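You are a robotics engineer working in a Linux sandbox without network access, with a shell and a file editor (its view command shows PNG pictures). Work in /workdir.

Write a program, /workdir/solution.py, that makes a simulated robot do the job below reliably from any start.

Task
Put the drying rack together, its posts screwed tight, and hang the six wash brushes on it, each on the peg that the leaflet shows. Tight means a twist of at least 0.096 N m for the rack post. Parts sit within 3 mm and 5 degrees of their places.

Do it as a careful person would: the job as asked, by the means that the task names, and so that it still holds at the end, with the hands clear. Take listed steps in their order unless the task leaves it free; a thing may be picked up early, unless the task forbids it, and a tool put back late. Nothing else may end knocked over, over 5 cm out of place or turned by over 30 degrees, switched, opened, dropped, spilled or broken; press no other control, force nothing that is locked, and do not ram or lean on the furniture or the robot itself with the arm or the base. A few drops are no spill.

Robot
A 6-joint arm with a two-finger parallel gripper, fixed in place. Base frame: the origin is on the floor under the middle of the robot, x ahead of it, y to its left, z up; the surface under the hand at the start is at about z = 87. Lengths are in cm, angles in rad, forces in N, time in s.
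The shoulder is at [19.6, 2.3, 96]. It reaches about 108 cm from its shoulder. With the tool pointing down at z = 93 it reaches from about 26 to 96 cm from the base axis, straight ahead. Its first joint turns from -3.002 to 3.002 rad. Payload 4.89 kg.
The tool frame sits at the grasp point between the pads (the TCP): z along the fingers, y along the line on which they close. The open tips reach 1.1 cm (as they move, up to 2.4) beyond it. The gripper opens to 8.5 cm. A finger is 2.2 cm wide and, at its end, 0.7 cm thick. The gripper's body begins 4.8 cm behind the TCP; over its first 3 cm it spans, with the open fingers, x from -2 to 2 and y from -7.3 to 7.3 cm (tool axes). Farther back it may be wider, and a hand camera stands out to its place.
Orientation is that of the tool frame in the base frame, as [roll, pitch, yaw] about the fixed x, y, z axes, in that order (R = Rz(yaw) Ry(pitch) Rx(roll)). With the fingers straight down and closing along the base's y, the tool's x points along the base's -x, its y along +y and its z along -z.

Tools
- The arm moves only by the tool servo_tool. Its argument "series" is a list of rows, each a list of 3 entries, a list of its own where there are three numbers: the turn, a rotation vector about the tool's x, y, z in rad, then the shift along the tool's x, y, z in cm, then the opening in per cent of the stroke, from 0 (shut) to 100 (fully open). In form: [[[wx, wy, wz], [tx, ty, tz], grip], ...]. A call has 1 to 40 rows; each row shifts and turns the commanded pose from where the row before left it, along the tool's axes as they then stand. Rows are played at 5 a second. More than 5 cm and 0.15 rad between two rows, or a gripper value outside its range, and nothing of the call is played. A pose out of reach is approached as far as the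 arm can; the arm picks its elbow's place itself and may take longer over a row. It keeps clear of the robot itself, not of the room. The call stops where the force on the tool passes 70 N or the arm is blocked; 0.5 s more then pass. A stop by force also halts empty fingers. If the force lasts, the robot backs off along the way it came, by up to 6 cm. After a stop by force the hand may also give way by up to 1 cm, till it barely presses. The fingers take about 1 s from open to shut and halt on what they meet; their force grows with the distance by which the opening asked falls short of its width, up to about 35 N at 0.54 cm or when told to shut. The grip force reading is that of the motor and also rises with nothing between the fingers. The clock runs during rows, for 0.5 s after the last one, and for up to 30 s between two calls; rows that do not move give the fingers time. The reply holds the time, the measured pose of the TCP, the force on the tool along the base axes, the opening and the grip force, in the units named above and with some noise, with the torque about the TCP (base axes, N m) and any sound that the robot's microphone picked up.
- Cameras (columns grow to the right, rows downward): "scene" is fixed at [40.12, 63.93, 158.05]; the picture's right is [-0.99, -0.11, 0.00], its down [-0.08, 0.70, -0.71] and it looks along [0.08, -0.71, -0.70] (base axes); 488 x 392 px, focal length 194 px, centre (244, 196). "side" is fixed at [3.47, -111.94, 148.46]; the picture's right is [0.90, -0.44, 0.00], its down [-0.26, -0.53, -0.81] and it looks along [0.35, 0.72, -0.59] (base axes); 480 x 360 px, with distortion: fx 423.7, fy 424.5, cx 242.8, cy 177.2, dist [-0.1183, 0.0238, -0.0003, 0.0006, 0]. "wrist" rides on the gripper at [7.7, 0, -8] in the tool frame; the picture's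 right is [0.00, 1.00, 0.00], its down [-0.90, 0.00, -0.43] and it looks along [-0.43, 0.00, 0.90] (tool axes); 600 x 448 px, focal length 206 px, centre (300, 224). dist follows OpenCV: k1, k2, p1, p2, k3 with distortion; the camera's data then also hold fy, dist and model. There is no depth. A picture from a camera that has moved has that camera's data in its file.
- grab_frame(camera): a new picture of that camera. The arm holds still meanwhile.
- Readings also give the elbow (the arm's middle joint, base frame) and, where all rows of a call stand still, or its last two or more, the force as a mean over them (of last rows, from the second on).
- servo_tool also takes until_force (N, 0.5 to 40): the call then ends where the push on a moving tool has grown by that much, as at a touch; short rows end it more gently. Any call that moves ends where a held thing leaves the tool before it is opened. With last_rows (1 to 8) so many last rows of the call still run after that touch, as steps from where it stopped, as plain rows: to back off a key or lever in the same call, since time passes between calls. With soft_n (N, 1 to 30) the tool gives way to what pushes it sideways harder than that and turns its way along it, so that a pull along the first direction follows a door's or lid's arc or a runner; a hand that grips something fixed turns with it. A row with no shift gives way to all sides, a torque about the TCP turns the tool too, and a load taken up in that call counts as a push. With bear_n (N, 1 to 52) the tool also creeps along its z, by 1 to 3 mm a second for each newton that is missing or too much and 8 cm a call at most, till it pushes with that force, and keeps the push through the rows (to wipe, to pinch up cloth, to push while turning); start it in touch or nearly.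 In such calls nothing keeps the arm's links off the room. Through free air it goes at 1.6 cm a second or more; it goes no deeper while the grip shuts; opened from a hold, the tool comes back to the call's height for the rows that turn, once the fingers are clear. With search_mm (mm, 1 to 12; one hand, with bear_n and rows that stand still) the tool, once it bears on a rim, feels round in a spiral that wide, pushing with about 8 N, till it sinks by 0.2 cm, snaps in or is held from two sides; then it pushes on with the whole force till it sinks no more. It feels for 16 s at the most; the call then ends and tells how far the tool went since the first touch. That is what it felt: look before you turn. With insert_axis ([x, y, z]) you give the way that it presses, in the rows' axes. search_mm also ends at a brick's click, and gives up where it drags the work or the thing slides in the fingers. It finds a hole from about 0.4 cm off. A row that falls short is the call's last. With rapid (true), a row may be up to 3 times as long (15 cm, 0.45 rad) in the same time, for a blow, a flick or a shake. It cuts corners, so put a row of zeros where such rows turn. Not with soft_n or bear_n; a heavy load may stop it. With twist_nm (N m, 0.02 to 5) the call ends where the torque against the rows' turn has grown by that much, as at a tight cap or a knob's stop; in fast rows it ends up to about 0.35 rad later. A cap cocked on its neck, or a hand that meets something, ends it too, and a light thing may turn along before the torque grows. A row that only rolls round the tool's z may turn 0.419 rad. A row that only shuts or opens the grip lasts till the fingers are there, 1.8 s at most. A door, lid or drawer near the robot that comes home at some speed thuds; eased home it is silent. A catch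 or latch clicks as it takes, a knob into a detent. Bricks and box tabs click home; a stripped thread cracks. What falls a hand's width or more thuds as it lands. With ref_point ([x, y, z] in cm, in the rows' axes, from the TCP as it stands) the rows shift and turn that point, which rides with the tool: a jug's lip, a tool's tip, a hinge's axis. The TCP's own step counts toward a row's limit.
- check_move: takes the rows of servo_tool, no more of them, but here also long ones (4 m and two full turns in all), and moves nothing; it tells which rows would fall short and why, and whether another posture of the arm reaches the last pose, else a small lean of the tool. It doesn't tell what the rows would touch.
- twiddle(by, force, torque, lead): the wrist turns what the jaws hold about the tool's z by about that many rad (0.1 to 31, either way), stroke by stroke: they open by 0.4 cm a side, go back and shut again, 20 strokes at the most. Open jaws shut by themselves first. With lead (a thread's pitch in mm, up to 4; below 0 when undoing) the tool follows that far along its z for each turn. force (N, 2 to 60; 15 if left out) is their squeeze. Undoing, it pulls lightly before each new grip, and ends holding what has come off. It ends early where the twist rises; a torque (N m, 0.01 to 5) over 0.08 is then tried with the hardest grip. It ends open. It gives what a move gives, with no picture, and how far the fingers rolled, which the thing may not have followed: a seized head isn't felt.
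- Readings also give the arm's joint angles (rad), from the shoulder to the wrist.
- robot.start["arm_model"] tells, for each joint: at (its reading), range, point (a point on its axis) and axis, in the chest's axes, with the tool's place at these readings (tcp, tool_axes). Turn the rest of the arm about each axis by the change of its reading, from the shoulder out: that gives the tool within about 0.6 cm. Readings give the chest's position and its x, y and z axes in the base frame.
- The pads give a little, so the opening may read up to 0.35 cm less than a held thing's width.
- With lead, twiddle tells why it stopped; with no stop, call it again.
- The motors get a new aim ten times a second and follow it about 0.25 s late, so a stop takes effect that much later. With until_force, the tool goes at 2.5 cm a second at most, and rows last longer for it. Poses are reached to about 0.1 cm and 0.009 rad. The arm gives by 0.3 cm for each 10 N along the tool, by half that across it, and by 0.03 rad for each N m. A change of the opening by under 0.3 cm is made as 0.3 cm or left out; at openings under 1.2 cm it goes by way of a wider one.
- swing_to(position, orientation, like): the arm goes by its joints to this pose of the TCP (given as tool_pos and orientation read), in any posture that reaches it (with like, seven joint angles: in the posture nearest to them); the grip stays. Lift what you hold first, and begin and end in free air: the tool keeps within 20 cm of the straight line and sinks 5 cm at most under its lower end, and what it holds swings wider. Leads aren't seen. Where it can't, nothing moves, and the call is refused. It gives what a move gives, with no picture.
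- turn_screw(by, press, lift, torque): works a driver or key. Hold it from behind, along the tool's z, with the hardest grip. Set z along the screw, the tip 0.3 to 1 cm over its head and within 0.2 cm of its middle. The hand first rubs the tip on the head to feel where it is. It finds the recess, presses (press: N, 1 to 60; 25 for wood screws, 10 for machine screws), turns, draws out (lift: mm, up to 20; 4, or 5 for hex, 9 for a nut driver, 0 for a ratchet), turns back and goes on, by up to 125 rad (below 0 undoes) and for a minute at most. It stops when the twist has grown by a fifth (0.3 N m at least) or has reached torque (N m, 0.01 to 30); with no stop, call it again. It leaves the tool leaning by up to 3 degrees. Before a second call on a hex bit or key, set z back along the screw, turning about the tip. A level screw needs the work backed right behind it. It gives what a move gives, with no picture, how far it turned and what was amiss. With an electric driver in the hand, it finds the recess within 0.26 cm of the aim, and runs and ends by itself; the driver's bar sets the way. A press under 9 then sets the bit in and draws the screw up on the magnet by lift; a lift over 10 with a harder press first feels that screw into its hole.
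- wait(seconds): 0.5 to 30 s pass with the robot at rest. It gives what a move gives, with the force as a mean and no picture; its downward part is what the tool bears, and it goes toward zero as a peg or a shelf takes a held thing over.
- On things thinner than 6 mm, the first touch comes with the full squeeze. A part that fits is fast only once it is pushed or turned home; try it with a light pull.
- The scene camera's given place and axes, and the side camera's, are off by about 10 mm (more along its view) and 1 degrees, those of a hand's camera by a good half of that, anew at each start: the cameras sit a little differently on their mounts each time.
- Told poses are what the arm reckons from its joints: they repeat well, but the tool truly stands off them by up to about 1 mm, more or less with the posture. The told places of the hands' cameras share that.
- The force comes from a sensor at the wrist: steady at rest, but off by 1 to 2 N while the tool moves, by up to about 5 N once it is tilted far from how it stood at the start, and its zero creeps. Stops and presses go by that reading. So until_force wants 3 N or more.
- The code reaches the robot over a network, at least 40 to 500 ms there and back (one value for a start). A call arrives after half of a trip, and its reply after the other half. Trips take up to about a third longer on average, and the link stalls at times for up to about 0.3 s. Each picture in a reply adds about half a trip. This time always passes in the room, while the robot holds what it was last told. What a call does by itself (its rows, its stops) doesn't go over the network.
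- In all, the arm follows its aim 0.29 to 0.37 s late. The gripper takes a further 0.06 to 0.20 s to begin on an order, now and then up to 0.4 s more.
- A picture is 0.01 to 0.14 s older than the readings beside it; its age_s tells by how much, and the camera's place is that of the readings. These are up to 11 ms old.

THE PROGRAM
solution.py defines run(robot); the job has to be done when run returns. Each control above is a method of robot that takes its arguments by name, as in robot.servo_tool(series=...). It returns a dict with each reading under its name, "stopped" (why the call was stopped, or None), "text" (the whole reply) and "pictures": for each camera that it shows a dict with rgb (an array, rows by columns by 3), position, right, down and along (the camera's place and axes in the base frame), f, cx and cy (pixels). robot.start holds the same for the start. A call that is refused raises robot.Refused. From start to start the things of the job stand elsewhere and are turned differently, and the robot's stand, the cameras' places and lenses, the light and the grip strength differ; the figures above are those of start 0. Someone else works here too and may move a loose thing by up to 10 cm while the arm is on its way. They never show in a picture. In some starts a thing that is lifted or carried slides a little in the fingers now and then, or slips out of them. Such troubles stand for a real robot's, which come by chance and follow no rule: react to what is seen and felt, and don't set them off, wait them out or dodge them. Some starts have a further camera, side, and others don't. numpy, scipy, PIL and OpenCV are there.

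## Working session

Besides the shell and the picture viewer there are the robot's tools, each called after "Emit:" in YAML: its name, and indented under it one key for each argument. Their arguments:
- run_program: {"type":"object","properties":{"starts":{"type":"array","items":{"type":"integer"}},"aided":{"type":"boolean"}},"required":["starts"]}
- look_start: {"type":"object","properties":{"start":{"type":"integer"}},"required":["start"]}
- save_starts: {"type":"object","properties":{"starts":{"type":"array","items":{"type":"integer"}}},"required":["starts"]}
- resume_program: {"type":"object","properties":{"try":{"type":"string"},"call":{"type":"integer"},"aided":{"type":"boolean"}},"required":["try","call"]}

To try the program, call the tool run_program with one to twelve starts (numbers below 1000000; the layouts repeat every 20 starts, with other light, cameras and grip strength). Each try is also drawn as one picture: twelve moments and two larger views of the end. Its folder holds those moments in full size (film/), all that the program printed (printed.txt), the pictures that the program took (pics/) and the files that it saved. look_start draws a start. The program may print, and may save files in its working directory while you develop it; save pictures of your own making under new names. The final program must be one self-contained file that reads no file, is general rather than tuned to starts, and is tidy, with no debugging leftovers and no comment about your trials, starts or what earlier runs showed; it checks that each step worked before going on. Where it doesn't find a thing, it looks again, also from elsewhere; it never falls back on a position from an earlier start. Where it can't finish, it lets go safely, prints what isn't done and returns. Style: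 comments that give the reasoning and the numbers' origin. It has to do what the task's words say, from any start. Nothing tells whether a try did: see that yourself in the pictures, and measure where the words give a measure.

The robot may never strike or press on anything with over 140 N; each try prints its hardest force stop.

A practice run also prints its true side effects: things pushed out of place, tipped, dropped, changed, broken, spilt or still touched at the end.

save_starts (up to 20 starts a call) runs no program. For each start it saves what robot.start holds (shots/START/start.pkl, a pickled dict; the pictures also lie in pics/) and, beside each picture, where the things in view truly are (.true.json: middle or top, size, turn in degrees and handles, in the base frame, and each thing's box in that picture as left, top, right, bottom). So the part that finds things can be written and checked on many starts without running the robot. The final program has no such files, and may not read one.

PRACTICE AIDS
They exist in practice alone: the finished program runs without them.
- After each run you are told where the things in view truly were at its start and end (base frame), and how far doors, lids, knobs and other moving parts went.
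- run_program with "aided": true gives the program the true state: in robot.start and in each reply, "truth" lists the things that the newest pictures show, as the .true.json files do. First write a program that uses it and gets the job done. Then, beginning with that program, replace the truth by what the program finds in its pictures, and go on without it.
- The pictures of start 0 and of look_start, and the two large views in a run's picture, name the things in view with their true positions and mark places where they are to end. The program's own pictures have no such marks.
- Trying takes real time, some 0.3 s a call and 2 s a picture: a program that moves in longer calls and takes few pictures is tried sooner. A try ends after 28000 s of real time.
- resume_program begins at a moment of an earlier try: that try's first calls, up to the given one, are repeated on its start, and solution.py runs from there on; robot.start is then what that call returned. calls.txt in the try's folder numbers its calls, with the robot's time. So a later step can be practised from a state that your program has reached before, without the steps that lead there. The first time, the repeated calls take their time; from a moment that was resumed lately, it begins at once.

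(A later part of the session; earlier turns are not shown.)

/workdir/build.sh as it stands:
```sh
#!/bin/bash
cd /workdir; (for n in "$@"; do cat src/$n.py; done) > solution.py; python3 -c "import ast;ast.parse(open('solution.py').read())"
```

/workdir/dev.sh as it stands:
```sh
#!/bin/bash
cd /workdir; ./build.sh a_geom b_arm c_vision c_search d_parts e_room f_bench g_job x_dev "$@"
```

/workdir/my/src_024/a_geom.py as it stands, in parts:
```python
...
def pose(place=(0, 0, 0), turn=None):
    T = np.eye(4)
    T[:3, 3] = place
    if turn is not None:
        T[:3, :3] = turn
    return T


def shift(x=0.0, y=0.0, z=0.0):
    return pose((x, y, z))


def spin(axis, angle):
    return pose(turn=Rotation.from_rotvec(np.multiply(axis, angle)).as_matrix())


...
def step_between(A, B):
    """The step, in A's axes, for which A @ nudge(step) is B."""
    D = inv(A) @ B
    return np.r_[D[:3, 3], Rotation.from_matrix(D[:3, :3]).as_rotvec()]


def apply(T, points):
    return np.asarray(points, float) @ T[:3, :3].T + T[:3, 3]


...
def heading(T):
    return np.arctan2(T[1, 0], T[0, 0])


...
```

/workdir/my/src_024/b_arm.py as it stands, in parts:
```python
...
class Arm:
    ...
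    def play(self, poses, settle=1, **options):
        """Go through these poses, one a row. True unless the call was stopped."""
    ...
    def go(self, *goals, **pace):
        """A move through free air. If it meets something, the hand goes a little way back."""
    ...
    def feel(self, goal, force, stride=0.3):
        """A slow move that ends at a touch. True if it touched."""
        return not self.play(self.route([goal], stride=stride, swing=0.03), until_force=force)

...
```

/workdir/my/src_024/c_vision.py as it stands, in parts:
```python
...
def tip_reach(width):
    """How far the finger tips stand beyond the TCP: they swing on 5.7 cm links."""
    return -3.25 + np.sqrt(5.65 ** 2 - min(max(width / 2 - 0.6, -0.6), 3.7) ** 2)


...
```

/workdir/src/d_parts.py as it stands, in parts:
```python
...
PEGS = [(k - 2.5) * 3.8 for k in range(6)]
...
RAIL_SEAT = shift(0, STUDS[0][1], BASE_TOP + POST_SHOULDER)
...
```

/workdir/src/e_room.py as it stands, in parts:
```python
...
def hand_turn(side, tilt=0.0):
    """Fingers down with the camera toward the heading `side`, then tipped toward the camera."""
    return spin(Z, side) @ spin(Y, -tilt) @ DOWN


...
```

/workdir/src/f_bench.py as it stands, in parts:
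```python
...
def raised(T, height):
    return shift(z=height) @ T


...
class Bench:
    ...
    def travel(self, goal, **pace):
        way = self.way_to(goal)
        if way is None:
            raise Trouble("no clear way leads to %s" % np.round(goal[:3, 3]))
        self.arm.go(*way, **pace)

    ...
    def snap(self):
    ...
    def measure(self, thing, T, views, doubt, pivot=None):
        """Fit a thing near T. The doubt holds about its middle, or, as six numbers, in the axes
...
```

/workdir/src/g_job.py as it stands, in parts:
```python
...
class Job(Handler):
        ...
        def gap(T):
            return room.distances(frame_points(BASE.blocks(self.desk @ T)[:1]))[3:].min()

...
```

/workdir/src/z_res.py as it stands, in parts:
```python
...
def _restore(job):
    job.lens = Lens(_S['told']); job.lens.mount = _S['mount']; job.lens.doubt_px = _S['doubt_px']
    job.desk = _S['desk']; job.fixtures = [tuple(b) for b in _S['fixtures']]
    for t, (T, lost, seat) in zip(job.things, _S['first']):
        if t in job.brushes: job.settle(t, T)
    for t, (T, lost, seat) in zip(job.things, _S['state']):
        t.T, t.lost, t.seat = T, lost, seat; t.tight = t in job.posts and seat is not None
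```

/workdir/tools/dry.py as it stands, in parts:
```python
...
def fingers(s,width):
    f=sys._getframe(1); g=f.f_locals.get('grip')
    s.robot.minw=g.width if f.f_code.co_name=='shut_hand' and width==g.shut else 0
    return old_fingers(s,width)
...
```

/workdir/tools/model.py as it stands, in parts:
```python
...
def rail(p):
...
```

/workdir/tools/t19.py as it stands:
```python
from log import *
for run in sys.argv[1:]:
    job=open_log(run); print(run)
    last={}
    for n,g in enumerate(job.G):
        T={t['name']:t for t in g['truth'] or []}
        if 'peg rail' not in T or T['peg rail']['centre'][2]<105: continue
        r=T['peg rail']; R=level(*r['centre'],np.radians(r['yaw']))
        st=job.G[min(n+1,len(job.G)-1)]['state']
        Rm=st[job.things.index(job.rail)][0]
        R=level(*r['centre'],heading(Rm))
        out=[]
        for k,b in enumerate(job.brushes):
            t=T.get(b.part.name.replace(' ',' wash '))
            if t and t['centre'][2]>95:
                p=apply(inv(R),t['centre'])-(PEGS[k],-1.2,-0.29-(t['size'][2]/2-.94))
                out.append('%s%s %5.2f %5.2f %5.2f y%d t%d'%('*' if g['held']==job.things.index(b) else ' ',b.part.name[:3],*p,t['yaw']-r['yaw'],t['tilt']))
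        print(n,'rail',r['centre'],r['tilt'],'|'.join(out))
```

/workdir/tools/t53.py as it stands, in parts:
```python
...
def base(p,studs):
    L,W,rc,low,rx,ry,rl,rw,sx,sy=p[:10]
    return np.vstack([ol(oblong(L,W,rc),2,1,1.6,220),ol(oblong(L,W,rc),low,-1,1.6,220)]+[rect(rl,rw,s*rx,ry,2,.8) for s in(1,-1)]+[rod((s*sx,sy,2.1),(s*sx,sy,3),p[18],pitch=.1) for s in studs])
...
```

Emit:
resume_program:
  try: "024_start300"
  call: 119
  aided: true

```text
start 300: the program ran to its end; ended at 993 s after 249 calls; force stops 0; side effects: none; picture: runs/026_start300/film.png
truly, at the start (base frame, cm): drying rack base middle [46.4, -61.9, 88.6], turned -89.0 degrees; drip dish middle [36.7, -56.6, 87.8], turned -89.0 degrees; drip dish middle [36.4, -69.5, 87.8], turned -88.0 degrees; peg rail middle [27.7, -60.9, 87.8], turned -86.0 degrees; red wash brush middle [30.3, -35.8, 88.5], turned -87.0 degrees; yellow wash brush middle [29.9, -23.5, 88.5], turned -87.0 degrees; green wash brush middle [31.1, -44.0, 88.5], turned -87.0 degrees; blue wash brush middle [30.5, -27.6, 88.5], turned -87.0 degrees; white wash brush middle [31.3, -39.8, 88.5], turned -87.0 degrees; black wash brush middle [31.1, -31.6, 88.5], turned -87.0 degrees; rack post middle [47.8, -29.8, 97.6], turned -86.0 degrees; rack post middle [48.2, -36.2, 97.6], turned -86.0 degrees; brush rest middle [31.4, -33.7, 87.6], turned -87.0 degrees; post holder middle [48.0, -33.0, 88.1], turned -86.0 degrees; lid middle [62.0, -29.0, 103.7], turned -180.0 degrees; drying rack leaflet middle [64.0, -57.5, 100.3], turned -90.0 degrees
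truly, at the end (base frame, cm): drying rack base middle [46.4, -61.9, 88.6], turned -89.0 degrees; drip dish middle [44.7, -56.1, 89.1], turned -89.0 degrees; drip dish middle [44.9, -67.7, 89.1], turned -89.0 degrees; peg rail middle [47.4, -61.9, 106.6], turned -89.0 degrees; red wash brush middle [46.1, -52.4, 99.5], turned 86.0 degrees; yellow wash brush middle [45.8, -56.2, 99.7], turned 103.0 degrees; green wash brush middle [46.1, -60.0, 99.9], turned -93.0 degrees; blue wash brush middle [46.4, -63.9, 100.1], turned 91.0 degrees; white wash brush middle [46.6, -67.5, 100.3], turned -89.0 degrees; black wash brush middle [46.7, -71.3, 100.5], turned -89.0 degrees; rack post middle [48.8, -54.3, 98.4], turned 95.0 degrees; rack post middle [49.1, -69.4, 98.4], turned 101.0 degrees; drying rack leaflet middle [64.0, -57.5, 100.3], turned -90.0 degrees; dropper middle [40.0, -83.0, 87.7], turned -160.0 degrees; brush rest middle [31.4, -33.7, 87.6], turned -87.0 degrees; post holder middle [48.0, -33.0, 88.1], turned -86.0 degrees
truly, parts that move: art cupboard drawer slides from 0 (shut) to 445 (open) mm: 0 at the start, 0 to 0 on the way, 0 at the end
                                                                                                                                                                                                                                                                                                                                                                                                                                                                                                                                                                                                                                                                                                                                                                                                                                                                                                                                                                                                                                                                                                                                                                                                                                                              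                                                                                                                                                                                                                                                                                                                                                                     
#8 red brush: TEST DROP row 7 at [-19.2  -9.5  10.1]
  found red brush [-24.7  -8.8   1.5] [-0.09  0.12  0.98]
#41 yellow brush: TEST DROP row 7 at [-20.9  -9.6   9.4]
  found yellow brush [-28.   -8.9   1.7] [-0.    0.    1.65]
#75 green brush: TEST DROP row 10 at [-9.  -8.7 12.4]
  found green brush [-17.8  -4.8   1. ] [0.03 0.1  1.46]
#96 green brush: the green brush has to be taken another way
  found green brush [  0.  -12.8   0.3] [-0.    0.    2.62]
#127 blue brush: TEST DROP row 13 at [-0.6 -4.4 12.8]
  found blue brush [-3.7 -8.7  2. ] [-0.04 -0.27  1.59]
#148 blue brush: the blue brush has to be taken another way
  found blue brush [ -0.  -13.    0.4] [-0.   -0.    2.62]
#180 white brush: TEST DROP row 1 at [-22.2 -14.9  13.2]
  found white brush [-22.1 -14.6   1.6] [-0.    0.    1.58]
#215 black brush: TEST DROP row 2 at [-21.2 -16.3  12.1]
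  found black brush [-26.2 -15.4   1.7] [0.   0.   1.54]
cpu 77
```

```bash
cd /workdir && awk '/^== red/,/^== green/' runs/026_start300/printed.txt | awk '/found|TEST/{p=0} {print}' | grep -v "v\[[0-9]*, " | cut -c1-170 | sed -n 12,200p | grep -v "fit base" 
```

```text
    #9 servo t457 2  [37.69, -43.45, 100.37] F [0.6, 1.0, -0.4] w 2.68  
    #10 servo t459 6  [36.01, -44.67, 104.87] F [0.8, 0.9, -0.1] w 2.68  
    #11 servo t465 27  [36.34, -42.45, 112.18] F [-0.4, 0.6, 0.0] w 2.68  
    #12 view 1
    #13 servo t469 15  [36.95, -42.4, 112.15] F [-0.3, 0.3, 0.2] w 2.68  
    #14 view 2
      spot red brush cpu 3.8 [[ 42.9 -40.8  87.7] s0.67 l0.87 n468] [[ 42.8 -40.8  87.7] s0.67 l0.87 n467] [[ 43.2 -40.6  87.3] s0.34 l0.88 n535]
    #15 servo t477 16  [38.23, -37.07, 102.52] F [-0.2, 0.8, 0.1] w 2.68  
    #16 view 3
    #17 servo t481 15  [37.49, -38.08, 102.48] F [-0.6, 0.5, 0.6] w 2.68  
    #18 view 4
    #19 servo t502 24  [44.21, -41.1, 93.66] F [0.3, -1.4, -0.4] w 2.68  
    #20 view 5
      fit red brush v[5] s0.56 l0.88 n309 step [-0.021 -0.027 -0.005  0.001  0.001 -0.006] mid [ 37.275 -37.251  88.493]
    #21 servo t503 3  [43.58, -40.92, 92.87] F [0.9, -0.9, 0.7] w 2.68  
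    #22 servo t506 10 {'until_force': 6.0} [41.54, -39.89, 89.73] F [1.2, -1.7, 0.8] w 2.68 stopped in row 10: the force on the tool changed by as much as was ask 
    #23 servo t507 2  [41.54, -39.89, 89.73] F [1.2, -1.5, 0.3] w 1.35  
    #24 servo t509 4  [41.58, -39.9, 91.76] F [0.3, -1.3, -0.5] w 1.35  
    #25 servo t516 30  [40.64, -52.54, 104.84] F [0.5, 2.4, 0.7] w 1.35  
    #26 view 6
      fit red brush v[6] s0.59 l0.51 n80 step [-0.058 -0.038  0.08   0.001 -0.011 -0.001] mid [ 42.452 -52.523  99.947]
      fit red brush v[6] s0.57 l0.53 n83 step [-0.012 -0.035  0.126  0.001  0.02  -0.003] mid [ 42.199 -52.512  99.994]
      fit red brush v[6] s0.57 l0.53 n83 step [-0.041 -0.029  0.11   0.001  0.021 -0.003] mid [ 42.209 -52.507  99.966]
      fit red brush v[6] s0.60 l0.51 n77 step [ 0.086 -0.043  0.163  0.006 -0.015 -0.001] mid [ 42.394 -52.531 100.091]
      fit rail v[6] s0.69 l0.84 n551 step [ 0.006 -0.014  0.011  0.003 -0.    -0.001] mid [ 47.217 -61.862 106.684]
    #27 servo t518 2  [41.58, -52.47, 104.96] F [0.3, 2.2, 0.8] w 1.35  
    #28 view 7
      fit red brush v[7] s0.63 l0.51 n78 step [ 0.02  -0.004  0.007  0.001 -0.001  0.001] mid [ 43.388 -52.458 100.086]
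      fit red brush v[7] s0.64 l0.51 n77 step [ 0.272  0.007  0.144  0.008 -0.007  0.003] mid [ 43.291 -52.464 100.337]
      fit red brush v[7] s0.62 l0.51 n78 step [ 0.388  0.033  0.206  0.01  -0.01   0.005] mid [ 43.246 -52.453 100.453]
      fit red brush v[7] s0.62 l0.51 n77 step [ 0.341  0.013  0.181  0.007 -0.009  0.003] mid [ 43.264 -52.46  100.406]
      fit rail v[7] s0.67 l0.84 n536 step [ 0.002 -0.019  0.016  0.003 -0.    -0.001] mid [ 47.212 -61.855 106.666]
    #29 servo t519 2  [41.58, -52.47, 104.95] F [-0.1, 2.2, 0.7] w 1.35  
      offset [ 0.057 -2.504  0.036]
      offset [ 0.057 -2.504  0.036]
      offset [ 0.057 -2.504  0.036]
    #30 servo t523 14 {'until_force': 3.0} [44.11, -52.46, 104.86] F [0.5, 2.0, 0.6] w 1.33  
      offset [ 0.082  0.025 -0.071]
    #31 servo t524 4  [44.08, -52.46, 104.65] F [0.7, 1.9, 1.0] w 1.33  
    #32 servo t526 2  [44.08, -52.46, 104.65] F [0.6, 2.1, 1.1] w 2.76  
    #33 servo t528 6  [39.77, -52.48, 107.03] F [1.2, 2.5, 0.6] w 2.76  
    #34 view 8
      fit rail v[8] s0.66 l0.79 n625 step [-0.005 -0.023  0.003 -0.008 -0.    -0.001] mid [ 47.193 -61.851 106.694]
      fit red brush v[8] s0.65 l0.79 n284 step [-0.001 -0.054  0.114 -0.05  -0.007  0.   ] mid [ 45.782 -52.411  99.78 ]
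== yellow brush #34 cpu 22
    #35 servo t532 15  [34.39, -23.18, 95.0] F [0.3, -0.7, 0.4] w 2.76  
    #36 view 9
      fit yellow brush v[9] s0.64 l0.95 n301 step [-0.104 -0.162 -0.    -0.     0.     0.001] mid [ 29.866 -23.49   88.579]
    #37 servo t534 3  [33.95, -23.26, 94.02] F [0.1, -0.7, 0.7] w 2.73  
    #38 servo t536 9 {'until_force': 6.0} [32.59, -23.34, 90.26] F [0.2, -0.7, 0.7] w 2.76  
    #39 servo t538 2  [32.6, -23.35, 90.27] F [0.2, -0.5, 0.5] w 1.35  
    #40 servo t540 4  [32.62, -23.34, 92.27] F [-0.1, -0.7, -0.2] w 1.35  
    #41 servo t542 10  [37.07, -41.86, 99.48] F [0.7, 1.7, -0.2] w 1.87  [('heard', 'thud')]
yellow brush: TEST DROP row 7 at [-20.9  -9.6   9.4]
    #42 servo t544 2  [37.07, -41.83, 99.49] F [0.8, 1.6, -0.5] w 2.68  
    #43 servo t546 7  [34.67, -43.13, 103.65] F [0.7, 1.3, -0.3] w 2.68  
    #44 servo t552 27  [36.16, -40.73, 112.18] F [0.0, 0.5, -0.7] w 2.68  
    #45 view 10
    #46 servo t556 15  [36.82, -40.67, 112.19] F [-0.3, 0.6, 0.3] w 2.68  
    #47 view 11
      spot yellow brush cpu 3.6 [[ 43.6 -33.4  88.7] s0.76 l0.89 n422] [[ 43.5 -33.4  88.8] s0.76 l0.89 n441] [[ 35.9 -34.1  89.1] s0.38 l0.83 n334]
    #48 servo t564 16  [38.03, -33.81, 102.59] F [-0.2, 1.1, -0.4] w 2.68  
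    #49 view 12
    #50 servo t568 15  [37.31, -34.8, 102.67] F [-0.3, 0.7, 0.1] w 2.68  
    #51 view 13
    #52 servo t574 17  [41.52, -33.57, 95.92] F [0.1, -0.6, 0.1] w 2.68  
    #53 view 14
      fit yellow brush v[14] s0.68 l0.93 n251 step [ 0.045 -0.081 -0.     0.     0.    -0.003] mid [ 37.126 -34.03   88.777]
    #54 servo t575 2  [41.24, -33.64, 94.92] F [0.4, -0.1, 0.3] w 2.68  
    #55 servo t578 10 {'until_force': 6.0} [39.95, -33.82, 91.26] F [-0.1, -0.4, 0.4] w 2.68  
    #56 servo t580 2  [39.95, -33.82, 91.27] F [-0.2, -0.4, 0.6] w 1.35  
    #57 servo t581 4  [39.92, -33.79, 93.27] F [-0.1, -0.6, -0.5] w 1.35  
    #58 servo t588 28  [39.81, -56.25, 103.14] F [0.7, 2.3, 1.3] w 1.35  
    #59 view 15
      fit yellow brush v[15] s0.67 l0.66 n183 step [-0.01  -0.055 -0.118 -0.002  0.004 -0.01 ] mid [ 42.4   -56.147 100.306]
      fit yellow brush v[15] s0.69 l0.66 n183 step [-0.019 -0.131 -0.039  0.001 -0.004 -0.017] mid [ 42.378 -56.184 100.298]
      fit yellow brush v[15] s0.67 l0.66 n183 step [-0.003 -0.062 -0.154  0.002  0.007 -0.011] mid [ 42.421 -56.15  100.314]
      fit yellow brush v[15] s0.67 l0.66 n183 step [ 0.    -0.05  -0.149  0.001  0.007 -0.01 ] mid [ 42.414 -56.144 100.317]
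      fit rail v[15] s0.71 l0.87 n220 step [-0.016  0.005  0.033  0.014 -0.001  0.   ] mid [ 47.237 -61.871 106.621]
    #60 servo t589 2  [40.89, -56.31, 103.04] F [0.7, 2.3, 1.7] w 1.35  
    #61 view 16
      fit yellow brush v[16] s0.67 l0.66 n181 step [ 0.007 -0.035 -0.038 -0.     0.003 -0.004] mid [ 43.541 -56.234 100.253]
      fit yellow brush v[16] s0.67 l0.66 n181 step [ 0.01  -0.034 -0.044  0.003  0.004 -0.004] mid [ 43.542 -56.233 100.256]
      fit yellow brush v[16] s0.67 l0.66 n181 step [ 0.009 -0.037 -0.044  0.003  0.004 -0.004] mid [ 43.541 -56.235 100.256]
      fit yellow brush v[16] s0.67 l0.66 n181 step [ 0.009 -0.033 -0.042  0.004  0.004 -0.004] mid [ 43.542 -56.234 100.255]
      fit rail v[16] s0.69 l0.89 n223 step [ 0.006 -0.02   0.025  0.006 -0.    -0.   ] mid [ 47.214 -61.841 106.591]
    #62 servo t591 2  [40.85, -56.23, 102.95] F [1.3, 2.0, 1.5] w 1.35  
      offset [-0.029 -2.459  0.091]
    #63 servo t592 2  [40.85, -56.22, 102.82] F [0.8, 2.0, 1.4] w 1.35  
      offset [-0.039 -2.462 -0.039]
      offset [-0.039 -2.462 -0.039]
    #64 servo t596 14 {'until_force': 3.0} [43.23, -56.23, 102.84] F [0.5, 2.1, 1.1] w 1.35  
      offset [ 0.012 -0.082 -0.065]
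    #65 servo t597 4  [43.32, -56.21, 102.64] F [0.8, 2.1, 1.6] w 1.35  
    #66 servo t599 2  [43.32, -56.21, 102.64] F [1.0, 1.9, 1.5] w 2.76  
    #67 servo t601 6  [38.52, -56.21, 104.2] F [1.3, 2.0, 1.1] w 2.76  
    #68 view 17
      fit rail v[17] s0.59 l0.50 n365 step [ 0.011 -0.004  0.026  0.004  0.     0.001] mid [ 47.179 -61.844 106.637]
      fit yellow brush v[17] s0.58 l0.93 n228 step [ 0.055  0.01  -0.146 -0.     0.024  0.014] mid [ 45.966 -56.239  99.945]
== green brush #68 cpu 30
```

View /workdir/runs/026_start300/film.png

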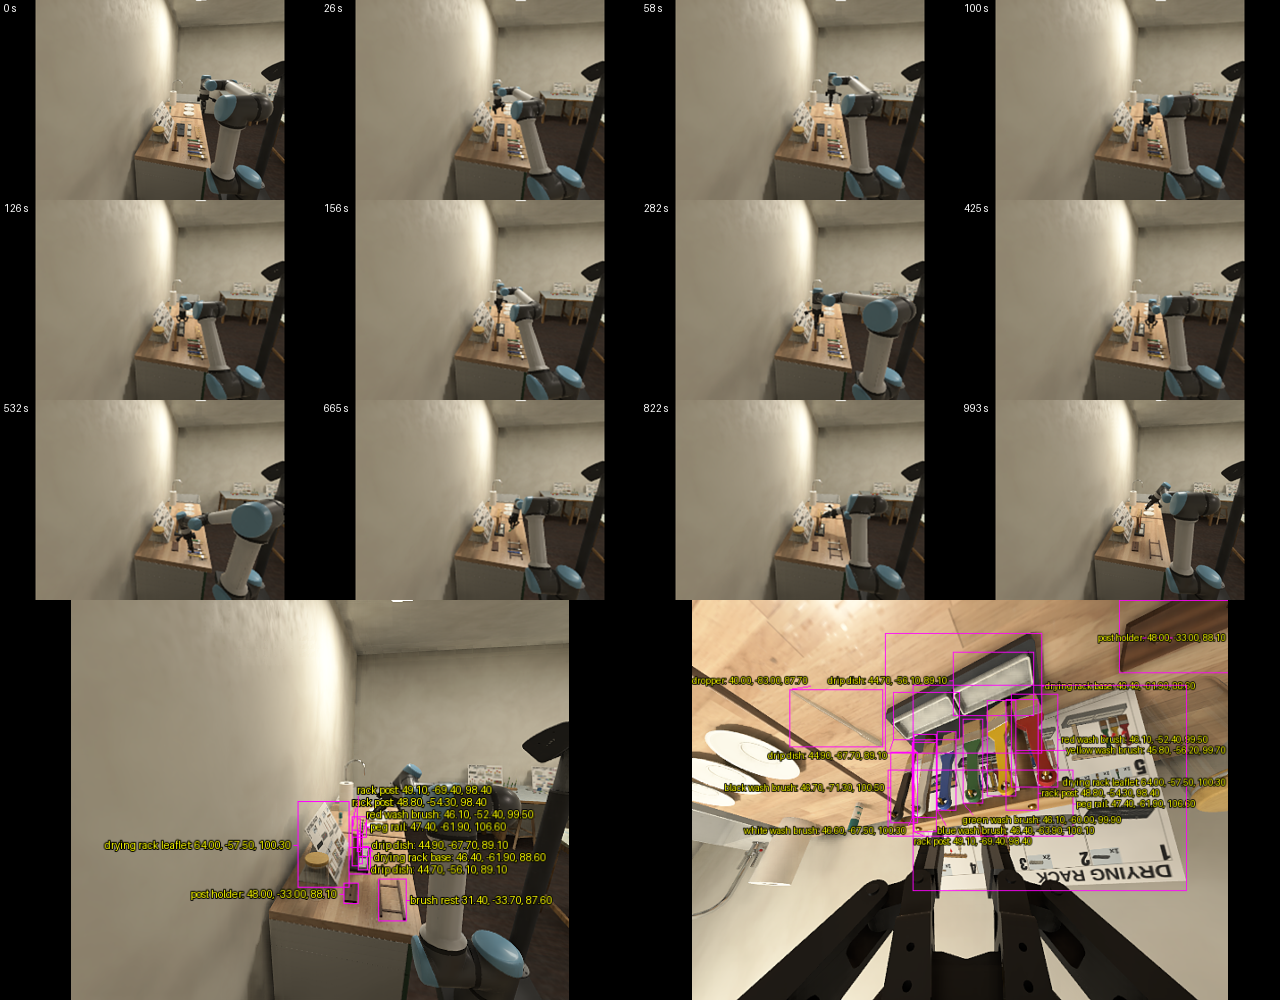

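```bash
cd /workdir/tools && python3 t19.py 026_start300 | cut -c1-230; awk '/^== green/,/^== blue/' ../runs/026_start300/printed.txt | grep -v "fit" | cut -c1-150 | tail -32
```

```text
026_start300
0 rail [47.4, -61.9, 106.6] 0 
1 rail [47.4, -61.9, 106.6] 0 
2 rail [47.4, -61.9, 106.6] 0 
3 rail [47.4, -61.9, 106.6] 0 
4 rail [47.4, -61.9, 106.6] 0 
5 rail [47.4, -61.9, 106.6] 0 
6 rail [47.4, -61.9, 106.6] 0 *red  0.13 -3.57  0.30 y181 t1
7 rail [47.4, -61.9, 106.6] 0 *red  0.05 -2.67  0.50 y181 t1
8 rail [47.4, -61.9, 106.6] 0  red -0.02 -0.20  0.00 y180 t0
9 rail [47.4, -61.9, 106.6] 0  red -0.02 -0.20  0.00 y180 t0
10 rail [47.4, -61.9, 106.6] 0  red -0.02 -0.20  0.00 y180 t0
11 rail [47.4, -61.9, 106.6] 0  red -0.02 -0.20  0.00 y180 t0
12 rail [47.4, -61.9, 106.6] 0  red -0.02 -0.20  0.00 y180 t0
13 rail [47.4, -61.9, 106.6] 0  red -0.02 -0.20  0.00 y180 t0
14 rail [47.4, -61.9, 106.6] 0  red -0.02 -0.20  0.00 y180 t0
15 rail [47.4, -61.9, 106.6] 0  red -0.03 -0.10  0.00 y180 t0|*yel -0.10 -3.58  0.30 y180 t1
16 rail [47.4, -61.9, 106.6] 0  red -0.02 -0.14  0.00 y180 t0|*yel  0.04 -2.50  0.30 y180 t1
17 rail [47.4, -61.9, 106.6] 0  red  0.07 -0.13  0.00 y179 t1| yel  0.08 -0.10  0.00 y180 t1
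18 rail [47.4, -61.9, 106.6] 0  red  0.07 -0.13  0.00 y179 t1| yel  0.08 -0.10  0.00 y180 t1
19 rail [47.4, -61.9, 106.6] 0  red  0.07 -0.13  0.00 y179 t1| yel  0.08 -0.10  0.00 y180 t1
20 rail [47.4, -61.9, 106.6] 0  red  0.07 -0.13  0.00 y179 t1| yel  0.08 -0.10  0.00 y180 t1
21 rail [47.4, -61.9, 106.6] 0  red  0.07 -0.13  0.00 y179 t1| yel  0.08 -0.10  0.00 y180 t1
22 rail [47.4, -61.9, 106.6] 0  red  0.07 -0.13  0.00 y179 t1| yel  0.08 -0.10  0.00 y180 t1
23 rail [47.4, -61.9, 106.6] 0  red  0.07 -0.13  0.00 y179 t1| yel  0.08 -0.10  0.00 y180 t1
24 rail [47.4, -61.9, 106.6] 0  red  0.07 -0.13  0.00 y179 t1| yel  0.08 -0.10  0.00 y180 t1
25 rail [47.4, -61.9, 106.6] 0  red  0.07 -0.13  0.00 y179 t1| yel  0.08 -0.10  0.00 y180 t1
26 rail [47.4, -61.9, 106.6] 0  red  0.07 -0.13  0.00 y179 t1| yel  0.08 -0.10  0.00 y180 t1
27 rail [47.4, -61.9, 106.6] 0  red  0.07 -0.13  0.00 y179 t1| yel  0.08 -0.10  0.00 y180 t1
28 rail [47.4, -61.9, 106.6] 0  red  0.07 -0.13  0.00 y179 t1| yel  0.08 -0.10  0.00 y180 t1
29 rail [47.4, -61.9, 106.6] 0  red  0.08 -0.15  0.00 y179 t1| yel  0.08 -0.11  0.00 y180 t1|*gre -0.08 -3.77  0.30 y0 t2
30 rail [47.4, -61.9, 106.6] 0  red  0.08 -0.14  0.00 y179 t1| yel  0.08 -0.11  0.00 y180 t1|*gre -0.06 -2.67  0.40 y0 t2
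31 rail [47.4, -61.9, 106.6] 4  red -0.01 -0.01 -0.20 y176 t2| yel -0.01  0.05 -0.20 y182 t2| gre -0.01  0.02 -0.10 y0 t3
32 rail [47.4, -61.9, 106.6] 4  red -0.01 -0.01 -0.20 y176 t2| yel -0.01  0.05 -0.20 y182 t2| gre -0.01  0.02 -0.10 y0 t3
33 rail [47.4, -61.9, 106.6] 4  red -0.01  0.09 -0.20 y177 t2| yel -0.01 -0.35 -0.20 y192 t1| gre  0.09 -0.08 -0.20 y-4 t2
34 rail [47.4, -61.9, 106.6] 4  red -0.01  0.09 -0.20 y177 t2| yel -0.01 -0.35 -0.20 y192 t1| gre  0.09 -0.08 -0.20 y-4 t2
35 rail [47.4, -61.9, 106.6] 4  red -0.01  0.09 -0.20 y177 t2| yel -0.01 -0.35 -0.20 y192 t1| gre  0.09 -0.08 -0.20 y-4 t2
36 rail [47.4, -61.9, 106.6] 4  red -0.01  0.09 -0.20 y177 t2| yel -0.01 -0.35 -0.20 y192 t1| gre  0.09 -0.08 -0.20 y-4 t2
37 rail [47.4, -61.9, 106.6] 4  red -0.01  0.09 -0.20 y177 t2| yel -0.01 -0.35 -0.20 y192 t1| gre  0.09 -0.08 -0.20 y-4 t2
38 rail [47.4, -61.9, 106.6] 4  red -0.01 -0.01 -0.20 y177 t2| yel -0.01 -0.35 -0.20 y192 t1| gre -0.01 -0.08 -0.20 y-4 t2
39 rail [47.4, -61.9, 106.6] 4  red -0.01 -0.01 -0.20 y177 t2| yel -0.01 -0.35 -0.20 y192 t1| gre -0.01 -0.08 -0.20 y-4 t2
40 rail [47.4, -61.9, 106.6] 4  red -0.01 -0.01 -0.20 y177 t2| yel -0.01 -0.35 -0.20 y192 t1| gre -0.01 -0.08 -0.20 y-4 t2
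41 rail [47.4, -61.9, 106.6] 4  red -0.01 -0.01 -0.20 y177 t2| yel -0.01 -0.35 -0.20 y192 t1| gre -0.01 -0.08 -0.20 y-4 t2
42 rail [47.4, -61.9, 106.6] 4  red -0.01 -0.01 -0.20 y177 t2| yel -0.01 -0.35 -0.20 y192 t1| gre -0.01 -0.08 -0.20 y-4 t2
43 rail [47.4, -61.9, 106.6] 4  red -0.02  0.05 -0.20 y177 t2| yel -0.02 -0.31 -0.20 y192 t1| gre -0.02 -0.07 -0.20 y-4 t2|*blu -0.07 -3.53  0.10 y180 t3
44 rail [47.4, -61.9, 106.6] 4  red -0.02  0.04 -0.20 y177 t2| yel -0.02 -0.32 -0.20 y192 t1| gre -0.02 -0.07 -0.20 y-4 t2|*blu -0.05 -2.33  0.10 y180 t4
45 rail [47.4, -61.9, 106.6] 4  red -0.02  0.06 -0.20 y175 t2| yel -0.03 -0.31 -0.20 y192 t1| gre -0.02 -0.07 -0.20 y-4 t2| blu  0.08  0.07 -0.20 y180 t2
46 rail [47.4, -61.9, 106.6] 4  red -0.02  0.06 -0.20 y175 t2| yel -0.03 -0.31 -0.20 y192 t1| gre -0.02 -0.07 -0.20 y-4 t2| blu  0.08  0.07 -0.20 y180 t2
47 rail [47.4, -61.9, 106.6] 4  red -0.02  0.06 -0.20 y175 t2| yel -0.03 -0.31 -0.20 y192 t1| gre -0.02 -0.07 -0.20 y-4 t2| blu  0.08  0.07 -0.20 y180 t2
48 rail [47.4, -61.9, 106.6] 4  red -0.02  0.06 -0.20 y175 t2| yel -0.03 -0.31 -0.20 y192 t1| gre -0.02 -0.07 -0.20 y-4 t2| blu  0.08  0.07 -0.20 y180 t2
49 rail [47.4, -61.9, 106.6] 4  red -0.02  0.06 -0.20 y175 t2| yel -0.03 -0.31 -0.20 y192 t1| gre -0.02 -0.07 -0.20 y-4 t2| blu  0.08  0.07 -0.20 y180 t2
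50 rail [47.4, -61.9, 106.6] 4  red -0.02  0.06 -0.20 y175 t2| yel -0.03 -0.31 -0.20 y192 t1| gre -0.02 -0.07 -0.20 y-4 t2| blu  0.08  0.07 -0.20 y180 t2
51 rail [47.4, -61.9, 106.6] 4  red -0.02  0.06 -0.20 y175 t2| yel -0.03 -0.31 -0.20 y192 t1| gre -0.02 -0.07 -0.20 y-4 t2| blu  0.08  0.07 -0.20 y180 t2
52 rail [47.4, -61.9, 106.6] 4  red -0.03  0.10 -0.20 y175 t2| yel -0.03 -0.28 -0.20 y192 t1| gre -0.03 -0.06 -0.20 y-4 t2| blu  0.08  0.06 -0.20 y180 t2|*whi -0.09 -3.32 -0.10 y0 t4
53 rail [47.4, -61.9, 106.6] 4  red -0.02  0.09 -0.20 y175 t2| yel -0.03 -0.29 -0.20 y192 t1| gre -0.03 -0.06 -0.20 y-4 t2| blu  0.08  0.06 -0.20 y180 t2|*whi -0.07 -2.11 -0.10 y1 t4
54 rail [47.4, -61.9, 106.6] 4  red -0.02  0.05 -0.20 y175 t2| yel -0.02 -0.31 -0.20 y192 t1| gre -0.02 -0.07 -0.20 y-4 t2| blu  0.08  0.07 -0.20 y180 t3| whi -0.11  0.31 -0.20 y0 t3
55 rail [47.4, -61.9, 106.6] 4  red -0.02  0.05 -0.20 y175 t2| yel -0.02 -0.31 -0.20 y192 t1| gre -0.02 -0.07 -0.20 y-4 t2| blu  0.08  0.07 -0.20 y180 t3| whi -0.11  0.31 -0.20 y0 t3
56 rail [47.4, -61.9, 106.6] 4  red -0.02  0.05 -0.20 y175 t2| yel -0.02 -0.31 -0.20 y192 t1| gre -0.02 -0.07 -0.20 y-4 t2| blu  0.08  0.07 -0.20 y180 t3| whi -0.11  0.31 -0.20 y0 t3
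57 rail [47.4, -61.9, 106.6] 4  red -0.02  0.05 -0.20 y175 t2| yel -0.02 -0.31 -0.20 y192 t1| gre -0.02 -0.07 -0.20 y-4 t2| blu  0.08  0.07 -0.20 y180 t3| whi -0.11  0.31 -0.20 y0 t3
58 rail [47.4, -61.9, 106.6] 4  red -0.02  0.05 -0.20 y175 t2| yel -0.02 -0.31 -0.20 y192 t1| gre -0.02 -0.07 -0.20 y-4 t2| blu  0.08  0.07 -0.20 y180 t3| whi -0.11  0.31 -0.20 y0 t3
59 rail [47.4, -61.9, 106.6] 4  red -0.02  0.05 -0.20 y175 t2| yel -0.02 -0.31 -0.20 y192 t1| gre -0.02 -0.07 -0.20 y-4 t2| blu  0.08  0.07 -0.20 y180 t3| whi -0.11  0.31 -0.20 y0 t3
60 rail [47.4, -61.9, 106.6] 4  red -0.02  0.05 -0.20 y175 t2| yel -0.02 -0.31 -0.20 y192 t1| gre -0.02 -0.07 -0.20 y-4 t2| blu  0.08  0.07 -0.20 y180 t3| whi -0.11  0.31 -0.20 y0 t3
61 rail [47.4, -61.9, 106.6] 4  red -0.03  0.10 -0.20 y175 t2| yel -0.03 -0.28 -0.20 y192 t1| gre -0.03 -0.06 -0.20 y-4 t2| blu  0.08  0.06 -0.20 y180 t3| whi -0.12  0.28 -0.20 y0 t3|*bla  0.01 -3.30 -0.10 y0 t4
62 rail [47.4, -61.9, 106.6] 4  red -0.02  0.10 -0.20 y175 t2| yel -0.03 -0.28 -0.20 y192 t1| gre -0.03 -0.06 -0.20 y-4 t2| blu  0.08  0.06 -0.20 y180 t3| whi -0.12  0.29 -0.20 y0 t3|*bla -0.06 -1.99 -0.20 y0 t5
63 rail [47.4, -61.9, 106.6] 4  red -0.03  0.11 -0.20 y175 t2| yel -0.03 -0.28 -0.20 y192 t1| gre -0.03 -0.06 -0.20 y-4 t2| blu  0.08  0.06 -0.20 y180 t3| whi -0.12  0.28 -0.20 y0 t3|*bla  0.03 -2.31  0.00 y0 t2
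64 rail [47.4, -61.9, 106.6] 4  red -0.03  0.11 -0.20 y175 t2| yel -0.03 -0.27 -0.20 y192 t1| gre -0.03 -0.06 -0.20 y-4 t2| blu  0.07  0.06 -0.20 y180 t3| whi -0.12  0.27 -0.20 y0 t3|*bla -0.07 -2.11 -0.10 y0 t5
65 rail [47.4, -61.9, 106.6] 4  red -0.02  0.03 -0.20 y175 t2| yel -0.02 -0.32 -0.20 y192 t1| gre -0.02 -0.07 -0.20 y-4 t2| blu  0.09  0.17 -0.20 y180 t3| whi -0.11  0.32 -0.20 y0 t3| bla -0.11  0.37 -0.20 y0 t4
66 rail [47.4, -61.9, 106.6] 4  red -0.02  0.03 -0.20 y175 t2| yel -0.02 -0.32 -0.20 y192 t1| gre -0.02 -0.07 -0.20 y-4 t2| blu  0.09  0.17 -0.20 y180 t3| whi -0.11  0.32 -0.20 y0 t3| bla -0.11  0.37 -0.20 y0 t4
67 rail [47.4, -61.9, 106.6] 4  red -0.02  0.03 -0.20 y175 t2| yel -0.02 -0.32 -0.20 y192 t1| gre -0.02 -0.07 -0.20 y-4 t2| blu  0.09  0.17 -0.20 y180 t3| whi -0.11  0.32 -0.20 y0 t3| bla -0.11  0.37 -0.20 y0 t4
    #95 servo t671 2  [34.05, -61.2, 89.86] F [0.8, 0.2, -0.2] w 2.68  
    #96 servo t673 6  [33.18, -62.67, 94.55] F [0.8, 1.0, -0.6] w 2.68  
green brush: the green brush has to be taken another way
    #97 servo t677 16  [33.15, -61.76, 112.21] F [0.0, 1.0, -0.2] w 2.68  
    #98 view 24
    #99 servo t681 15  [33.82, -61.77, 112.23] F [-0.7, 0.4, -0.1] w 2.68  
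    #100 view 25
    #101 servo t685 15  [34.41, -62.16, 101.17] F [0.1, 0.8, 0.0] w 2.68  
    #102 view 26
    #103 servo t689 15  [33.44, -62.89, 101.17] F [-0.5, 0.0, 0.1] w 2.68  
    #104 view 27
    #105 servo t692 4  [35.61, -58.35, 94.51] F [-0.6, -0.2, 0.8] w 2.68  
    #106 view 28
    #107 servo t693 3  [35.42, -58.77, 93.57] F [-0.2, 0.5, 0.3] w 2.68  
    #108 servo t696 9 {'until_force': 6.0} [34.75, -59.96, 89.85] F [-0.4, -0.1, 0.5] w 2.68  
    #109 servo t697 2  [34.75, -59.96, 89.85] F [-0.6, 0.3, 0.5] w 1.35  
    #110 servo t699 4  [34.74, -59.96, 91.86] F [-1.2, -0.3, 0.2] w 1.35  
    #111 servo t703 17  [39.82, -60.06, 102.79] F [0.6, 2.3, 1.1] w 1.35  
    #112 view 29
    #113 servo t705 2  [40.98, -60.01, 102.9] F [0.6, 2.1, 1.0] w 1.35  
    #114 view 30
    #115 servo t706 2  [41.02, -60.15, 102.92] F [0.4, 1.8, 1.1] w 1.35  
      offset [ 0.032 -2.485  0.018]
      offset [ 0.032 -2.485  0.018]
      offset [ 0.032 -2.485  0.018]
    #116 servo t710 14 {'until_force': 3.0} [43.48, -60.12, 102.88] F [0.5, 1.9, 0.9] w 1.35  
      offset [ 0.041 -0.018 -0.038]
    #117 servo t712 4  [43.46, -60.18, 102.69] F [0.5, 2.0, 0.5] w 1.35  
    #118 servo t713 2  [43.45, -60.18, 102.69] F [0.3, 2.2, 1.0] w 2.76  
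    #119 servo t715 6  [38.73, -60.13, 104.33] F [1.0, 2.1, 1.2] w 2.76  
    #120 view 31
== blue brush #120 cpu 40
```

```bash
cd /workdir && cat > src/y11.py <<'EOF'
def _work(self):
    _restore(self); a = self.arm
    tips = tip_reach(a.fingers(0.6))
    def tell(tag):
        v = self.snap(); t = [t for t in v.truth if t['name'] == 'peg rail']
        f = self.measure(self.rail, self.base.T @ RAIL_SEAT @ shift(y=-.9) @ spin(X, .05) @ shift(y=.9), [v], (.1, .1, .1, .04, .002, .004), shift(y=-.9))
        NOTES.append('%s F%s %s fit %.2f deg' % (tag, a.force, t, np.degrees(step_between(self.base.T @ RAIL_SEAT, f.T)[3])))
    place = apply(self.rail.T, (PEGS[3], -4.0, 1.1 + tips))
    room = self.room()
    poses = [pose(place) @ hand_turn(heading(self.desk) + s) for s in (0, np.pi, np.pi / 2, -np.pi / 2)]
    at = next(T for T in poses[::-1] if room.gap(raised(T, 2)) > 0.5)
    self.travel(raised(at, 3)); tell('before')
    a.feel(raised(at, -1.0), 3.0, stride=.1); tell('pressed')
    here = a.aim
    for d in (.15, -.15, .25, -.25, 0):
        a.play([pose(d * self.base.T[:3, 1]) @ raised(here, -.05)], settle=2); tell('wiggle %.2f' % d)
    a.go(raised(at, 3)); tell('after')
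Job.work = _work
EOF
./dev.sh z_res y11
```

```text
(no output)
```

Emit:
resume_program:
  try: "024_start300"
  call: 119
  aided: true

```text
start 300: the program ran to its end; ended at 465 s after 18 calls; force stops 0; side effects: none; picture: runs/027_start300/film.png
truly, at the start (base frame, cm): drying rack base middle [46.4, -61.9, 88.6], turned -89.0 degrees; drip dish middle [36.7, -56.6, 87.8], turned -89.0 degrees; drip dish middle [36.4, -69.5, 87.8], turned -88.0 degrees; peg rail middle [27.7, -60.9, 87.8], turned -86.0 degrees; red wash brush middle [30.3, -35.8, 88.5], turned -87.0 degrees; yellow wash brush middle [29.9, -23.5, 88.5], turned -87.0 degrees; green wash brush middle [31.1, -44.0, 88.5], turned -87.0 degrees; blue wash brush middle [30.5, -27.6, 88.5], turned -87.0 degrees; white wash brush middle [31.3, -39.8, 88.5], turned -87.0 degrees; black wash brush middle [31.1, -31.6, 88.5], turned -87.0 degrees; rack post middle [47.8, -29.8, 97.6], turned -86.0 degrees; rack post middle [48.2, -36.2, 97.6], turned -86.0 degrees; brush rest middle [31.4, -33.7, 87.6], turned -87.0 degrees; post holder middle [48.0, -33.0, 88.1], turned -86.0 degrees; lid middle [62.0, -29.0, 103.7], turned -180.0 degrees; drying rack leaflet middle [64.0, -57.5, 100.3], turned -90.0 degrees
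truly, at the end (base frame, cm): drying rack base middle [46.4, -61.9, 88.6], turned -89.0 degrees; drip dish middle [44.7, -56.1, 89.1], turned -89.0 degrees; drip dish middle [44.9, -67.7, 89.1], turned -89.0 degrees; peg rail middle [47.4, -61.9, 106.6], turned -89.0 degrees; red wash brush middle [30.3, -35.8, 88.5], turned -87.0 degrees; yellow wash brush middle [29.9, -23.5, 88.5], turned -87.0 degrees; green wash brush middle [31.1, -44.0, 88.5], turned -87.0 degrees; blue wash brush middle [30.5, -27.6, 88.5], turned -87.0 degrees; white wash brush middle [31.3, -39.8, 88.5], turned -87.0 degrees; black wash brush middle [31.1, -31.6, 88.5], turned -87.0 degrees; rack post middle [48.8, -54.3, 98.4], turned 95.0 degrees; rack post middle [49.1, -69.4, 98.4], turned 101.0 degrees; drying rack leaflet middle [64.0, -57.5, 100.3], turned -90.0 degrees; dropper middle [40.0, -83.0, 87.7], turned -160.0 degrees; art cupboard drawer middle [42.7, -55.0, 73.9], slid to 0.0 (shut 0.0, open 44.5); post holder middle [48.0, -33.0, 88.1], turned -86.0 degrees
truly, parts that move: art cupboard drawer slides from 0 (shut) to 445 (open) mm: 0 at the start, 0 to 0 on the way, 0 at the end
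                                                                                                                                                                                                                                                                                                                                                                                                                                                                                                                                                                                                                                                                                                                                                                                                                                                                                                                                                                                                                                                                                                                          
before F[0.3 0.5 0.7] [{'name': 'peg rail', 'centre': [47.4, -61.9, 106.6], 'size': [23.0, 5.5, 1.6], 'yaw': -89.0, 'tilt': 0, 'foot_top_z': [105.8, 107.4]}] fit 0.97 deg
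pressed F[-0.4  0.3  0.6] [{'name': 'peg rail', 'centre': [47.4, -61.9, 106.6], 'size': [23.0, 5.5, 1.6], 'yaw': -89.0, 'tilt': 0, 'foot_top_z': [105.8, 107.4]}] fit 0.40 deg
wiggle 0.15 F[-0.2  0.6 -0.1] [{'name': 'peg rail', 'centre': [47.4, -61.9, 106.6], 'size': [23.0, 5.5, 1.6], 'yaw': -89.0, 'tilt': 0, 'foot_top_z': [105.8, 107.4]}] fit 1.42 deg
wiggle -0.15 F[0.2 0.5 0. ] [{'name': 'peg rail', 'centre': [47.4, -61.9, 106.6], 'size': [23.0, 5.5, 1.6], 'yaw': -89.0, 'tilt': 0, 'foot_top_z': [105.8, 107.4]}] fit 0.10 deg
wiggle 0.25 F[-0.2  0.4  0.2] [{'name': 'peg rail', 'centre': [47.4, -61.9, 106.6], 'size': [23.0, 5.5, 1.6], 'yaw': -89.0, 'tilt': 0, 'foot_top_z': [105.8, 107.4]}] fit 0.38 deg
wiggle -0.25 F[0.1 0.2 0.4] [{'name': 'peg rail', 'centre': [47.4, -61.9, 106.6], 'size': [23.0, 5.5, 1.6], 'yaw': -89.0, 'tilt': 0, 'foot_top_z': [105.8, 107.4]}] fit 0.40 deg
wiggle 0.00 F[-0.1  0.2  0.3] [{'name': 'peg rail', 'centre': [47.4, -61.9, 106.6], 'size': [23.0, 5.5, 1.6], 'yaw': -89.0, 'tilt': 0, 'foot_top_z': [105.8, 107.4]}] fit 0.11 deg
after F[ 0.4  0.  -0.1] [{'name': 'peg rail', 'centre': [47.4, -61.9, 106.6], 'size': [23.0, 5.5, 1.6], 'yaw': -89.0, 'tilt': 0, 'foot_top_z': [105.8, 107.4]}] fit -0.16 deg
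cpu 1
```

```bash
cd /workdir && sed -i 's/a.fingers(0.6)/a.fingers(0.0)/; s/(PEGS\[3\], -4.0, 1.1 + tips)/(PEGS[3] + 0.3, -3.8, 1.1 + tips)/' src/y11.py && ./dev.sh z_res y11
```

```text
(no output)
```

Emit:
resume_program:
  try: "024_start300"
  call: 119
  aided: true

```text
start 300: the program ran to its end; ended at 463 s after 17 calls; force stops 0; side effects: none; picture: runs/028_start300/film.png
truly, at the start (base frame, cm): drying rack base middle [46.4, -61.9, 88.6], turned -89.0 degrees; drip dish middle [36.7, -56.6, 87.8], turned -89.0 degrees; drip dish middle [36.4, -69.5, 87.8], turned -88.0 degrees; peg rail middle [27.7, -60.9, 87.8], turned -86.0 degrees; red wash brush middle [30.3, -35.8, 88.5], turned -87.0 degrees; yellow wash brush middle [29.9, -23.5, 88.5], turned -87.0 degrees; green wash brush middle [31.1, -44.0, 88.5], turned -87.0 degrees; blue wash brush middle [30.5, -27.6, 88.5], turned -87.0 degrees; white wash brush middle [31.3, -39.8, 88.5], turned -87.0 degrees; black wash brush middle [31.1, -31.6, 88.5], turned -87.0 degrees; rack post middle [47.8, -29.8, 97.6], turned -86.0 degrees; rack post middle [48.2, -36.2, 97.6], turned -86.0 degrees; brush rest middle [31.4, -33.7, 87.6], turned -87.0 degrees; post holder middle [48.0, -33.0, 88.1], turned -86.0 degrees; lid middle [62.0, -29.0, 103.7], turned -180.0 degrees; drying rack leaflet middle [64.0, -57.5, 100.3], turned -90.0 degrees
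truly, at the end (base frame, cm): drying rack base middle [46.4, -61.9, 88.6], turned -89.0 degrees; drip dish middle [44.7, -56.1, 89.1], turned -89.0 degrees; drip dish middle [44.9, -67.7, 89.1], turned -89.0 degrees; peg rail middle [47.4, -61.9, 106.6], turned -89.0 degrees; red wash brush middle [30.3, -35.8, 88.5], turned -87.0 degrees; yellow wash brush middle [29.9, -23.5, 88.5], turned -87.0 degrees; green wash brush middle [31.1, -44.0, 88.5], turned -87.0 degrees; blue wash brush middle [30.5, -27.6, 88.5], turned -87.0 degrees; white wash brush middle [31.3, -39.8, 88.5], turned -87.0 degrees; black wash brush middle [31.1, -31.6, 88.5], turned -87.0 degrees; rack post middle [48.8, -54.3, 98.4], turned 95.0 degrees; rack post middle [49.1, -69.4, 98.4], turned 101.0 degrees; drying rack leaflet middle [64.0, -57.5, 100.3], turned -90.0 degrees; dropper middle [40.0, -83.0, 87.7], turned -160.0 degrees; art cupboard drawer middle [42.7, -55.0, 73.9], slid to 0.0 (shut 0.0, open 44.5); post holder middle [48.0, -33.0, 88.1], turned -86.0 degrees
truly, parts that move: art cupboard drawer slides from 0 (shut) to 445 (open) mm: 0 at the start, 0 to 0 on the way, 0 at the end
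                                                                                                                                                                                                                                                                                                                                                                                                                                                                                                                                                                                                                                                                                                                                                                                                                                                                                                                                                                                                                                                                                                                           
before F[0.2 0.4 0.7] [{'name': 'peg rail', 'centre': [47.4, -61.9, 106.6], 'size': [23.0, 5.5, 1.6], 'yaw': -89.0, 'tilt': 0, 'foot_top_z': [105.8, 107.4]}] fit 0.34 deg
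pressed F[-0.1  0.4  0.8] [{'name': 'peg rail', 'centre': [47.4, -61.9, 106.5], 'size': [23.0, 5.5, 1.6], 'yaw': -89.0, 'tilt': 5, 'foot_top_z': [105.5, 107.6]}] fit 4.79 deg
wiggle 0.15 F[-1.9 -0.1  3.4] [{'name': 'peg rail', 'centre': [47.4, -61.9, 106.5], 'size': [23.0, 5.5, 1.6], 'yaw': -89.0, 'tilt': 5, 'foot_top_z': [105.5, 107.6]}] fit 4.80 deg
wiggle -0.15 F[1.  0.6 2.9] [{'name': 'peg rail', 'centre': [47.4, -61.9, 106.5], 'size': [23.0, 5.5, 1.6], 'yaw': -89.0, 'tilt': 5, 'foot_top_z': [105.5, 107.6]}] fit 4.99 deg
wiggle 0.25 F[-0.4  0.1  2.8] [{'name': 'peg rail', 'centre': [47.4, -61.9, 106.5], 'size': [23.0, 5.5, 1.6], 'yaw': -89.0, 'tilt': 5, 'foot_top_z': [105.5, 107.6]}] fit 4.65 deg
wiggle -0.25 F[0.5 0.7 2. ] [{'name': 'peg rail', 'centre': [47.4, -61.9, 106.5], 'size': [23.0, 5.5, 1.6], 'yaw': -89.0, 'tilt': 5, 'foot_top_z': [105.5, 107.6]}] fit 4.65 deg
wiggle 0.00 F[-0.5  0.2  1.1] [{'name': 'peg rail', 'centre': [47.4, -61.9, 106.5], 'size': [23.0, 5.5, 1.6], 'yaw': -89.0, 'tilt': 5, 'foot_top_z': [105.5, 107.6]}] fit 4.50 deg
after F[ 0.4  0.5 -0.2] [{'name': 'peg rail', 'centre': [47.4, -61.9, 106.6], 'size': [23.0, 5.5, 1.6], 'yaw': -89.0, 'tilt': 0, 'foot_top_z': [105.8, 107.4]}] fit 0.35 deg
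cpu 2
```

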